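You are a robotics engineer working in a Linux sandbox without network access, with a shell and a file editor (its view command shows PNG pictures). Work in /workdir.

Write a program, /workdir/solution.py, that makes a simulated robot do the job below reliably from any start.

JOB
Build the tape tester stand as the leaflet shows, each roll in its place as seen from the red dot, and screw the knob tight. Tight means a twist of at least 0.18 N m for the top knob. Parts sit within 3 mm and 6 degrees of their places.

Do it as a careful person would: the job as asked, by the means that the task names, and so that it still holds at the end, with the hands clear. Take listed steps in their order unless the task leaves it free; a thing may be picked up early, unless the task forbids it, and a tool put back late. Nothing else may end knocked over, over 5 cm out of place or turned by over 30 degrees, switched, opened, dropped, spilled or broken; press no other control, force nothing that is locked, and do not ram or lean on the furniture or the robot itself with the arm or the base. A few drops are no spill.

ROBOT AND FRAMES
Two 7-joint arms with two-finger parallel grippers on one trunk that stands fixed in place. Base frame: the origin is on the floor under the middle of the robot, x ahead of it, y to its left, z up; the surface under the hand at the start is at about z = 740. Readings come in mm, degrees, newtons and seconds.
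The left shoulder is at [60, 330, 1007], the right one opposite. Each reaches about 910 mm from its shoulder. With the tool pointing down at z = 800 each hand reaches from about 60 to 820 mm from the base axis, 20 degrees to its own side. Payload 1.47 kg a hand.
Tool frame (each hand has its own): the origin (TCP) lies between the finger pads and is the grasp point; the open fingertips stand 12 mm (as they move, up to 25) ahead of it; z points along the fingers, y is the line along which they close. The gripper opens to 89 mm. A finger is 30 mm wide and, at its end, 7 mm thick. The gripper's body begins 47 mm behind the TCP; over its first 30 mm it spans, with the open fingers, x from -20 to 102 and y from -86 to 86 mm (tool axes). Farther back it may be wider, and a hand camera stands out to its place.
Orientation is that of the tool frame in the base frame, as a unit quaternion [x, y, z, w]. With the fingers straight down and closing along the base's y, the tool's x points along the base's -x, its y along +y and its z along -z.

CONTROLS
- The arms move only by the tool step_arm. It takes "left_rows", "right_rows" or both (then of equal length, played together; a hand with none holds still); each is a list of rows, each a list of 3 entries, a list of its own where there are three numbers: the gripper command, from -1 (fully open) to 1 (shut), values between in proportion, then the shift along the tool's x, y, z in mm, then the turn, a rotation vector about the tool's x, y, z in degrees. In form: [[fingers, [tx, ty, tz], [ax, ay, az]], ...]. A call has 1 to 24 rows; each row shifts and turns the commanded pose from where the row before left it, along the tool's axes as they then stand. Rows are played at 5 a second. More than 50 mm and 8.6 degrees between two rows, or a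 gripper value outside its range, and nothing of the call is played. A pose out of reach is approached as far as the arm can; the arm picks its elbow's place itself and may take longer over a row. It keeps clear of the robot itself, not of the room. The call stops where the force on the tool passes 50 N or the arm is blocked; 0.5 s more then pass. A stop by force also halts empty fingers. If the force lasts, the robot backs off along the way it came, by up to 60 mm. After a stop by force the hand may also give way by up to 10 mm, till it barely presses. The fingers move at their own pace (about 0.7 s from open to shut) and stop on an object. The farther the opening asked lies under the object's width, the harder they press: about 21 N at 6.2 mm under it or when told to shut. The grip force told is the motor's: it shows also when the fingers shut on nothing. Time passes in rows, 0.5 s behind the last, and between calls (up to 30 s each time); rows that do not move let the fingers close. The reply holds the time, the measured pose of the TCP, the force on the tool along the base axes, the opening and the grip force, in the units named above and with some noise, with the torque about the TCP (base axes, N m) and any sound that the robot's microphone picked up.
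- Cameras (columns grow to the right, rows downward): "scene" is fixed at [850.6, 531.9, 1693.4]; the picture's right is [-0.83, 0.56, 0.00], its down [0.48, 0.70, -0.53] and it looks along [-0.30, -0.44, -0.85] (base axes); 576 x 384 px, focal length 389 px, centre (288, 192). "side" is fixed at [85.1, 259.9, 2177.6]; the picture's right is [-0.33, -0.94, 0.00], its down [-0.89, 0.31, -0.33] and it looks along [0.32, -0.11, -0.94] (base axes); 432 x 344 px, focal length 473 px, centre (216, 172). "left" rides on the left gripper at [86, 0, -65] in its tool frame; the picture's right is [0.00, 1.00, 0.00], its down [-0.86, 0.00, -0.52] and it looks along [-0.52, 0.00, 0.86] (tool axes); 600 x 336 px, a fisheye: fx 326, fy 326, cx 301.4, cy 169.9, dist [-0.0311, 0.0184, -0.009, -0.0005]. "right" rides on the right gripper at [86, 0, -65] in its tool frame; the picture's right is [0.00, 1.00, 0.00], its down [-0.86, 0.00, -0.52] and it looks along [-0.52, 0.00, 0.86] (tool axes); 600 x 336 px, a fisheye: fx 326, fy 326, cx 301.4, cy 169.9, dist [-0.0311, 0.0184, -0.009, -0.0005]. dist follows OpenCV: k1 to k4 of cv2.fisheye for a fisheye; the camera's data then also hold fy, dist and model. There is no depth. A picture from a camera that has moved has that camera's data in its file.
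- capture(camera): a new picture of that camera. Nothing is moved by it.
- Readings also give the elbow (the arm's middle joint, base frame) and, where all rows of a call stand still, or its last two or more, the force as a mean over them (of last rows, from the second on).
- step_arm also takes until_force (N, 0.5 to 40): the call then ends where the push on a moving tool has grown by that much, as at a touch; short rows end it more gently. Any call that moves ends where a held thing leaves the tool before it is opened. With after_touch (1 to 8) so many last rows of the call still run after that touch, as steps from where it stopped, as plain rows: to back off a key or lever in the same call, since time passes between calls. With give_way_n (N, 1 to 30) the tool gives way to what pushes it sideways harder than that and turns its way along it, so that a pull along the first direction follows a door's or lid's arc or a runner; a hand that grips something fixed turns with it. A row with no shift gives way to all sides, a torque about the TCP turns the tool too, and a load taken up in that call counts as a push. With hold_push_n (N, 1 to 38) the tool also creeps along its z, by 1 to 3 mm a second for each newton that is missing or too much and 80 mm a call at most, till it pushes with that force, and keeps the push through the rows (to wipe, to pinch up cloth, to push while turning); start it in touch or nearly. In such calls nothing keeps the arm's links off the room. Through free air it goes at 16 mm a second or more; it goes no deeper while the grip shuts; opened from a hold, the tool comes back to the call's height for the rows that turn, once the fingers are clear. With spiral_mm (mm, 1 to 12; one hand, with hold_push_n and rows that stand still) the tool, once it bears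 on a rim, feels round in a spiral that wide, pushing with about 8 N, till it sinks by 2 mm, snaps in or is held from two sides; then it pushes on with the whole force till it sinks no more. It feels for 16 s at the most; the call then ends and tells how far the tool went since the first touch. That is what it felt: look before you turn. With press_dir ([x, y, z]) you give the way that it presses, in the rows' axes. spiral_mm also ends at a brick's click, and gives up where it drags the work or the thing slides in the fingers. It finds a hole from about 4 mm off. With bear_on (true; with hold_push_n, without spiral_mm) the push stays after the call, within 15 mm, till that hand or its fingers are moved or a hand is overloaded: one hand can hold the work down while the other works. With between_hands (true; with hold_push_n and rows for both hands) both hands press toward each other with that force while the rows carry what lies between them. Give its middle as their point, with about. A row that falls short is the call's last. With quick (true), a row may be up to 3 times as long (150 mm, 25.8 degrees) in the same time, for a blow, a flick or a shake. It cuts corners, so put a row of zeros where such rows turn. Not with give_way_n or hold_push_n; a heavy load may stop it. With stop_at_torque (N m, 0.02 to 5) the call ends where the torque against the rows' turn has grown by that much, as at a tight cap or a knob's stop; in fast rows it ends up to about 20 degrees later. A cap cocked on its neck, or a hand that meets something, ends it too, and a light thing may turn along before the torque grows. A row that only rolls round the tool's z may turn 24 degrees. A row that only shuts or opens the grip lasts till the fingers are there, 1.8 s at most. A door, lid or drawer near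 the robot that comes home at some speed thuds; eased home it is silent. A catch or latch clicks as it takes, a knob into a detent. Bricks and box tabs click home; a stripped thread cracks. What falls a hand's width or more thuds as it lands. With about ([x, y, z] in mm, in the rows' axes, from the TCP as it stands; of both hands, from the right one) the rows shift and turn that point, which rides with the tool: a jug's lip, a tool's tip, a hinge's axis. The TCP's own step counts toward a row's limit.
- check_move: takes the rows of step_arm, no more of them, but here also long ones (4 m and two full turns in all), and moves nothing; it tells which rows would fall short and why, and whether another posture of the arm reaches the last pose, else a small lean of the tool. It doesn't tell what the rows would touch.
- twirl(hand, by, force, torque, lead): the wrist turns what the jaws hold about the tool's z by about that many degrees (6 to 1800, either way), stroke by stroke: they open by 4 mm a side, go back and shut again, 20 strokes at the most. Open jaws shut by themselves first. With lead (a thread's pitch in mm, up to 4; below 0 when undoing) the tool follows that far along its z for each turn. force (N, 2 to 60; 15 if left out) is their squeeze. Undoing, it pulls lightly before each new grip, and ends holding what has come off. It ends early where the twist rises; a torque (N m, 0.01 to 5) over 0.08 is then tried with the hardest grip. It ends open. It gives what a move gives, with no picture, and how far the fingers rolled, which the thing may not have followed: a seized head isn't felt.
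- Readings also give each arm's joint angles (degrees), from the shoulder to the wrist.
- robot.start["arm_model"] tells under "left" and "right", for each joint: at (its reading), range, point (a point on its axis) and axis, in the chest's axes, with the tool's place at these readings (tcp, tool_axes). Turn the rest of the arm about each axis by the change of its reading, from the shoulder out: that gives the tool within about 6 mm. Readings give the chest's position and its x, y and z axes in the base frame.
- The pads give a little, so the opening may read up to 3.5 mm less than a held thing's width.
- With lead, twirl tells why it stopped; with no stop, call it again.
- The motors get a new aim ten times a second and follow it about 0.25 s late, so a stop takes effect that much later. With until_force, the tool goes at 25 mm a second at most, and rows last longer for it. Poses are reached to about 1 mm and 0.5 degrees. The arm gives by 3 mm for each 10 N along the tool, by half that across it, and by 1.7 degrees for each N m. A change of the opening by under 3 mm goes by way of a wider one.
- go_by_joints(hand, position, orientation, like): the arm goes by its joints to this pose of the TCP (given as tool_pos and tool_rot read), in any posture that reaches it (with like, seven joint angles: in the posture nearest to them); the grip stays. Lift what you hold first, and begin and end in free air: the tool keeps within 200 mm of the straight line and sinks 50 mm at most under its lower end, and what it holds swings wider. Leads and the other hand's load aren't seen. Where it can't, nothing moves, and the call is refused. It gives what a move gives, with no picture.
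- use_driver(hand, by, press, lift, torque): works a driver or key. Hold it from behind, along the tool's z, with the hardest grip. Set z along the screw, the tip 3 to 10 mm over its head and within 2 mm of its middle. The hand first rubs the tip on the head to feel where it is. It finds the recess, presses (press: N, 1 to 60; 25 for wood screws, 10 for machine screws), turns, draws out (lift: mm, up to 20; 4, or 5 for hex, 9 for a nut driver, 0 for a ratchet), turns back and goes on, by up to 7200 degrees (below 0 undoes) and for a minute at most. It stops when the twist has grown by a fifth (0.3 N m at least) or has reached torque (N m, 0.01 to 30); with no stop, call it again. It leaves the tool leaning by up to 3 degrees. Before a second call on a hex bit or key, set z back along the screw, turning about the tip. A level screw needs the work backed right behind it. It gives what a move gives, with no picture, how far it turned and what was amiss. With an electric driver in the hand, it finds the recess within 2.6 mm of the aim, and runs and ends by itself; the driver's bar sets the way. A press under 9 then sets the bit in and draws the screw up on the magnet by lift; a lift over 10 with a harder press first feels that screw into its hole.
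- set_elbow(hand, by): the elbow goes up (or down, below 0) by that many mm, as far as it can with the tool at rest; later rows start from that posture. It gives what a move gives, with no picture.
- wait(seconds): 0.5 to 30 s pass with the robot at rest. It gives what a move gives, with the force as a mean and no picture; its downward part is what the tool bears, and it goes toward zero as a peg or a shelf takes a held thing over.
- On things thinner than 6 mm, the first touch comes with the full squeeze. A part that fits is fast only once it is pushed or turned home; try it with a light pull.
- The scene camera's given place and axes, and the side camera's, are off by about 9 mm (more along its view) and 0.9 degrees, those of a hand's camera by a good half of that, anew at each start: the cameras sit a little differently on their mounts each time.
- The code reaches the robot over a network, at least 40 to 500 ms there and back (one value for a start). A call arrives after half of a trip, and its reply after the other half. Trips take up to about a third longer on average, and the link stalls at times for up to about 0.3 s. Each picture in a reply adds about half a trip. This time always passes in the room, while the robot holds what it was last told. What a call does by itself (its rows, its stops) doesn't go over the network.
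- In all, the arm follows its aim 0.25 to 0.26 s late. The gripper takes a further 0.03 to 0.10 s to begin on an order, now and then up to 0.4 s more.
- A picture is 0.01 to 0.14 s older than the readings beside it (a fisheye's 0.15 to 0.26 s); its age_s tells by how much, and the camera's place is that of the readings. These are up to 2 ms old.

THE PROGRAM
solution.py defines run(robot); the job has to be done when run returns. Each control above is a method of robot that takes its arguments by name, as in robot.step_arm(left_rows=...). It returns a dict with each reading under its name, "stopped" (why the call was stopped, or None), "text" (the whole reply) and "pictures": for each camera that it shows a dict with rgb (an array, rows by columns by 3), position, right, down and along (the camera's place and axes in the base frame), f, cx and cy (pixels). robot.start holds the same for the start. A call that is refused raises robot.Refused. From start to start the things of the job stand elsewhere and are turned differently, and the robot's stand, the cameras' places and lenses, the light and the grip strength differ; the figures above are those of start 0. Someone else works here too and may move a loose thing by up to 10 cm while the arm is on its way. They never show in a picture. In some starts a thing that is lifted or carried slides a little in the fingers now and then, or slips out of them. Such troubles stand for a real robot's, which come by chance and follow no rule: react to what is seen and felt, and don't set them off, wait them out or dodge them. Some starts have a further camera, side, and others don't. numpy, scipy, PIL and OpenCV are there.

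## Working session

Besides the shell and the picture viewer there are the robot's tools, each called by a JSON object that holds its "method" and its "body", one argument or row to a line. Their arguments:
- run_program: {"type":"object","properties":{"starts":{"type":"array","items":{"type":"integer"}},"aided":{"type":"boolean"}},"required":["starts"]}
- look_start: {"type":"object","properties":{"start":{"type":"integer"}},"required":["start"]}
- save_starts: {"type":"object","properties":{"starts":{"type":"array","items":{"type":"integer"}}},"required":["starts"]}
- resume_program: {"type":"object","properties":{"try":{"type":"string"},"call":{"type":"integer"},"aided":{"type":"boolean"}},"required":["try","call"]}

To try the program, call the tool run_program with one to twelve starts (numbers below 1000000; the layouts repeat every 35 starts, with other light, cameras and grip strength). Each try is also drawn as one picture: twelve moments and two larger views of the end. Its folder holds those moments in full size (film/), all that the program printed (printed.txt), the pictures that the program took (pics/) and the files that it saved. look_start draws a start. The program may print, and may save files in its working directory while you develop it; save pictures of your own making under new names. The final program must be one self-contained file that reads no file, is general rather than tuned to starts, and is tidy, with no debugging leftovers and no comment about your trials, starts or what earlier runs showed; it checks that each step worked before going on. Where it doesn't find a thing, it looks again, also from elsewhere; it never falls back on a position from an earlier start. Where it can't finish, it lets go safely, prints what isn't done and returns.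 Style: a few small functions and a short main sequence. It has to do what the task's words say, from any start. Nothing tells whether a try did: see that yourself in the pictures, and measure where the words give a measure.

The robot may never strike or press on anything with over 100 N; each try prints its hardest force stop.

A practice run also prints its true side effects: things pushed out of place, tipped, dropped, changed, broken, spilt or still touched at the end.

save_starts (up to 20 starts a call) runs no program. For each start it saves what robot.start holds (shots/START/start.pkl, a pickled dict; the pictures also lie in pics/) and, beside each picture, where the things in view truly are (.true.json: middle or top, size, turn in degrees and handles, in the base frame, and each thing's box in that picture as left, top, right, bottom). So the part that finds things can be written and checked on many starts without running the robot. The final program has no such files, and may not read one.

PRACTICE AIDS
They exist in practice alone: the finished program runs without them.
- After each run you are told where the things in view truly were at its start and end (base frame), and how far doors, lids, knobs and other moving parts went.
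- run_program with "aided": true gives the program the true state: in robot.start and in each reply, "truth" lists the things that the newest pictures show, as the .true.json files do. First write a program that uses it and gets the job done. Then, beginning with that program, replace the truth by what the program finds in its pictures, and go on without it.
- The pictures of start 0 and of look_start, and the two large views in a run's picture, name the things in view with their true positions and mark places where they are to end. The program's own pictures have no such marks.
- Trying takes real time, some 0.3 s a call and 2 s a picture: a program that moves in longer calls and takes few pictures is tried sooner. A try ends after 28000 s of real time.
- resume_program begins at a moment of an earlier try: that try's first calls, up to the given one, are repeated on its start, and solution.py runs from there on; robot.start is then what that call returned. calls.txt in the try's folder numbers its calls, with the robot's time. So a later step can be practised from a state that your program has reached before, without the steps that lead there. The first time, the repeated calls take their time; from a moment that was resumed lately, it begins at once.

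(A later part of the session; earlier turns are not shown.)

View /workdir/view/a.png

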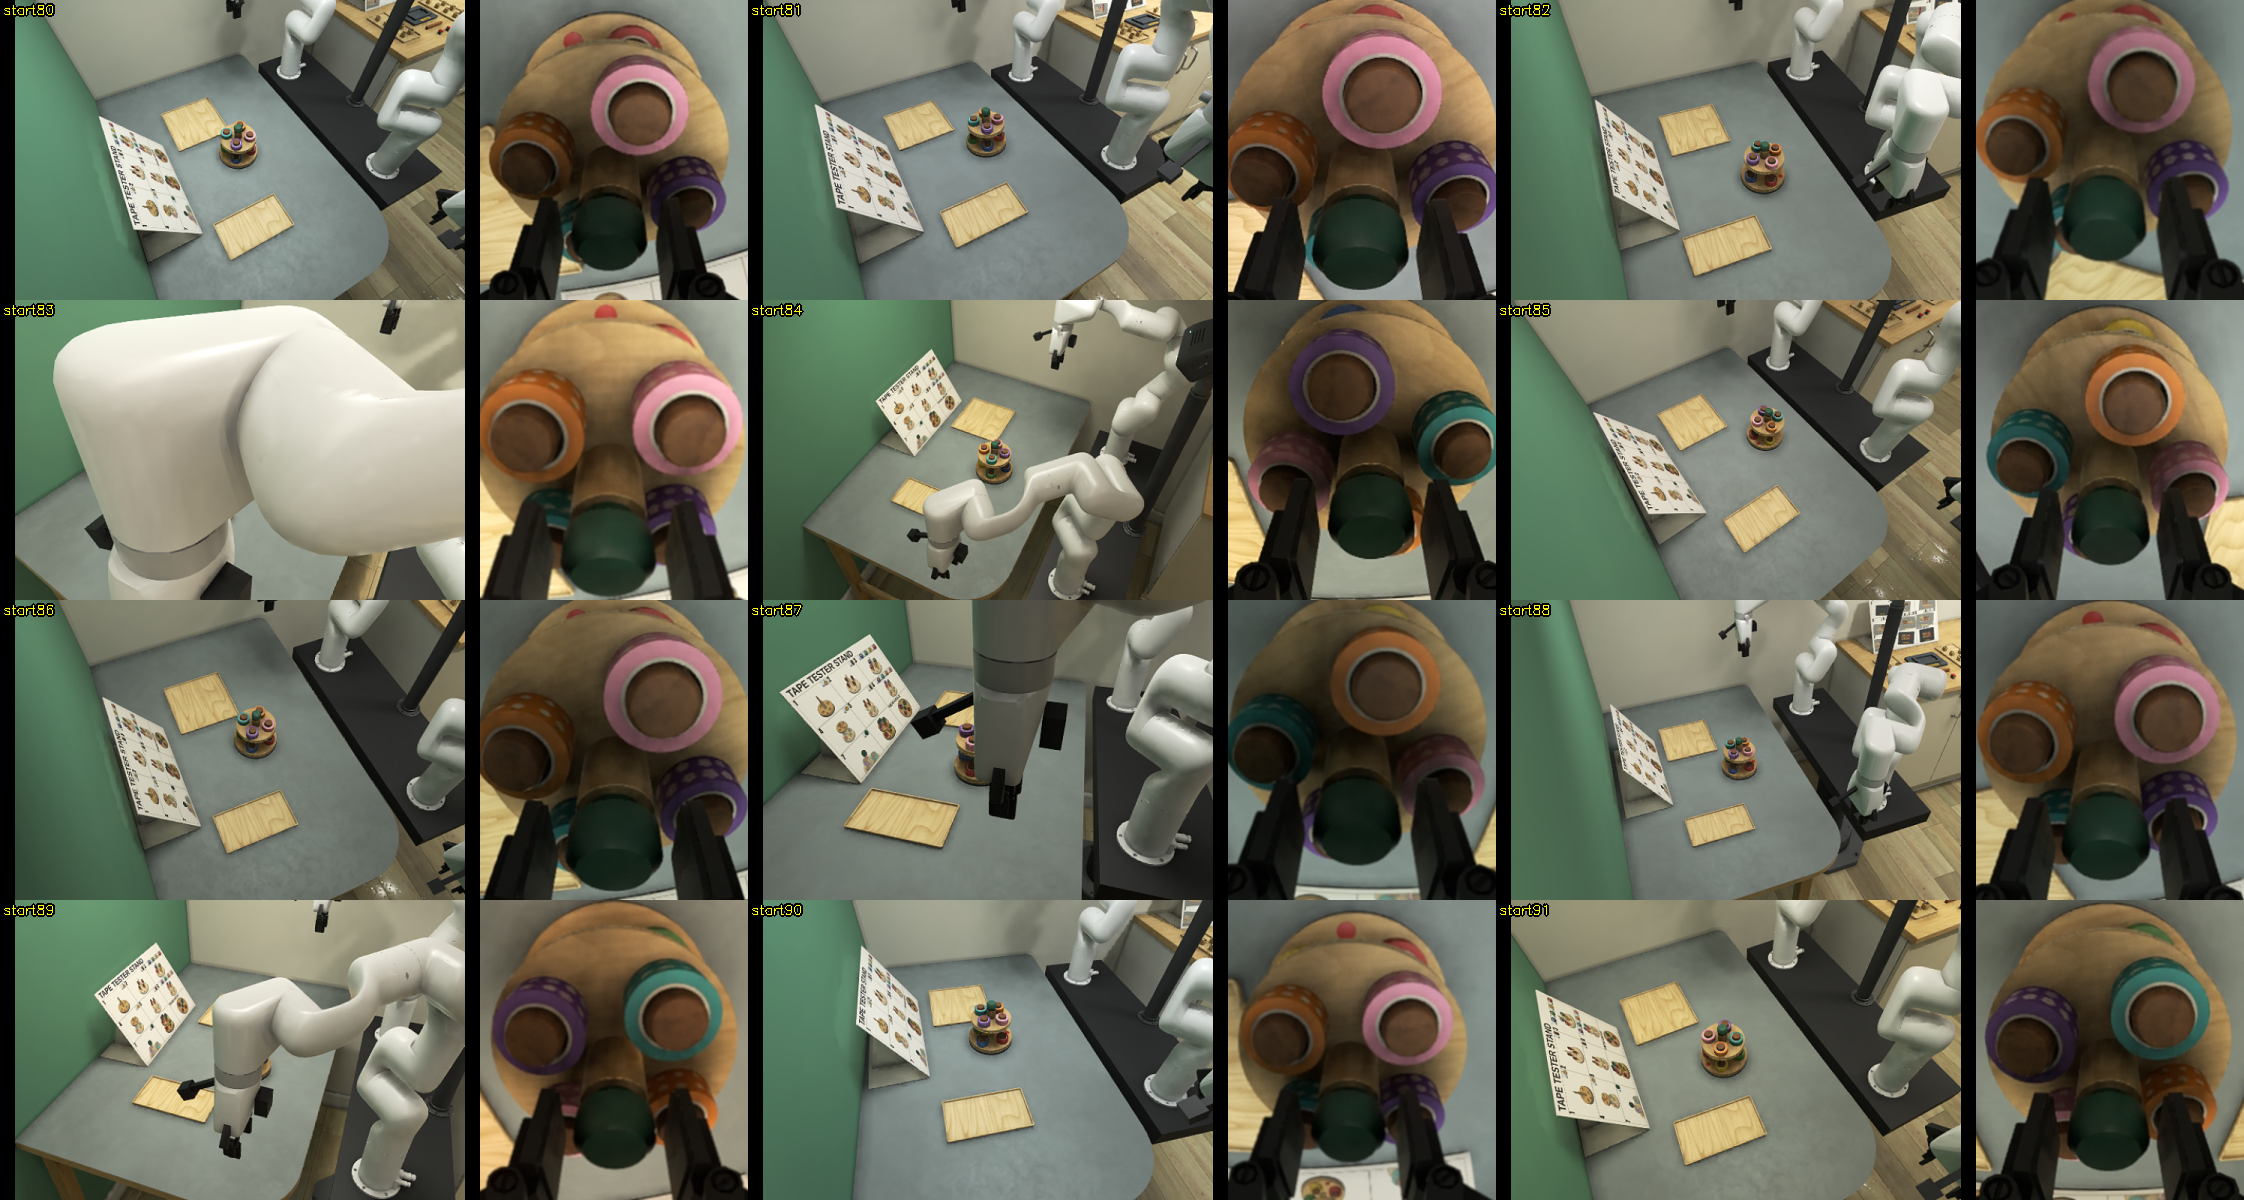

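```bash
cd /workdir && cmp solution.py dev/final_v044.txt && echo "same as tried" && python -m py_compile solution.py && wc -l solution.py && grep -nE "open\(|pickle|truth|imwrite|np\.load|np\.save|start [0-9]+|trial" solution.py | head; sed -n 1,40p solution.py; ls -d */ | head -30
```

```text
same as tried
1538 solution.py
"""Build the tape tester stand: pegs, rolls, shelf, pegs, rolls, knob.

Lengths are in mm and angles in degrees, in the base frame. A hand's pose is
[x, y, z, yaw, lean]: the TCP, the direction of the hand's camera side, and how
far the fingers point toward that side. The fingers always close level.
"""
from collections import defaultdict
from contextlib import suppress
from dataclasses import dataclass, field, replace
from functools import partial
from itertools import product

import cv2
import numpy as np
from scipy.ndimage import gaussian_filter1d
from scipy.optimize import least_squares, linear_sum_assignment
from scipy.spatial.transform import Rotation

TABLE = 740.0
UP = np.array([0.0, 0.0, 1.0])
SIGN = {"left": 1, "right": -1}


class Trouble(Exception):
    """A step did not work out."""


class Refusal(Trouble):
    """The robot refused a call, and nothing moved."""


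class Slip(Trouble):
    """A part has left the fingers."""


# ---------------------------------------------------------------- geometry

def wrap(angle):
    return (angle + 180.0) % 360.0 - 180.0

__pycache__/
dev/
pics/
runs/
shots/
src/
start0/
view/
```

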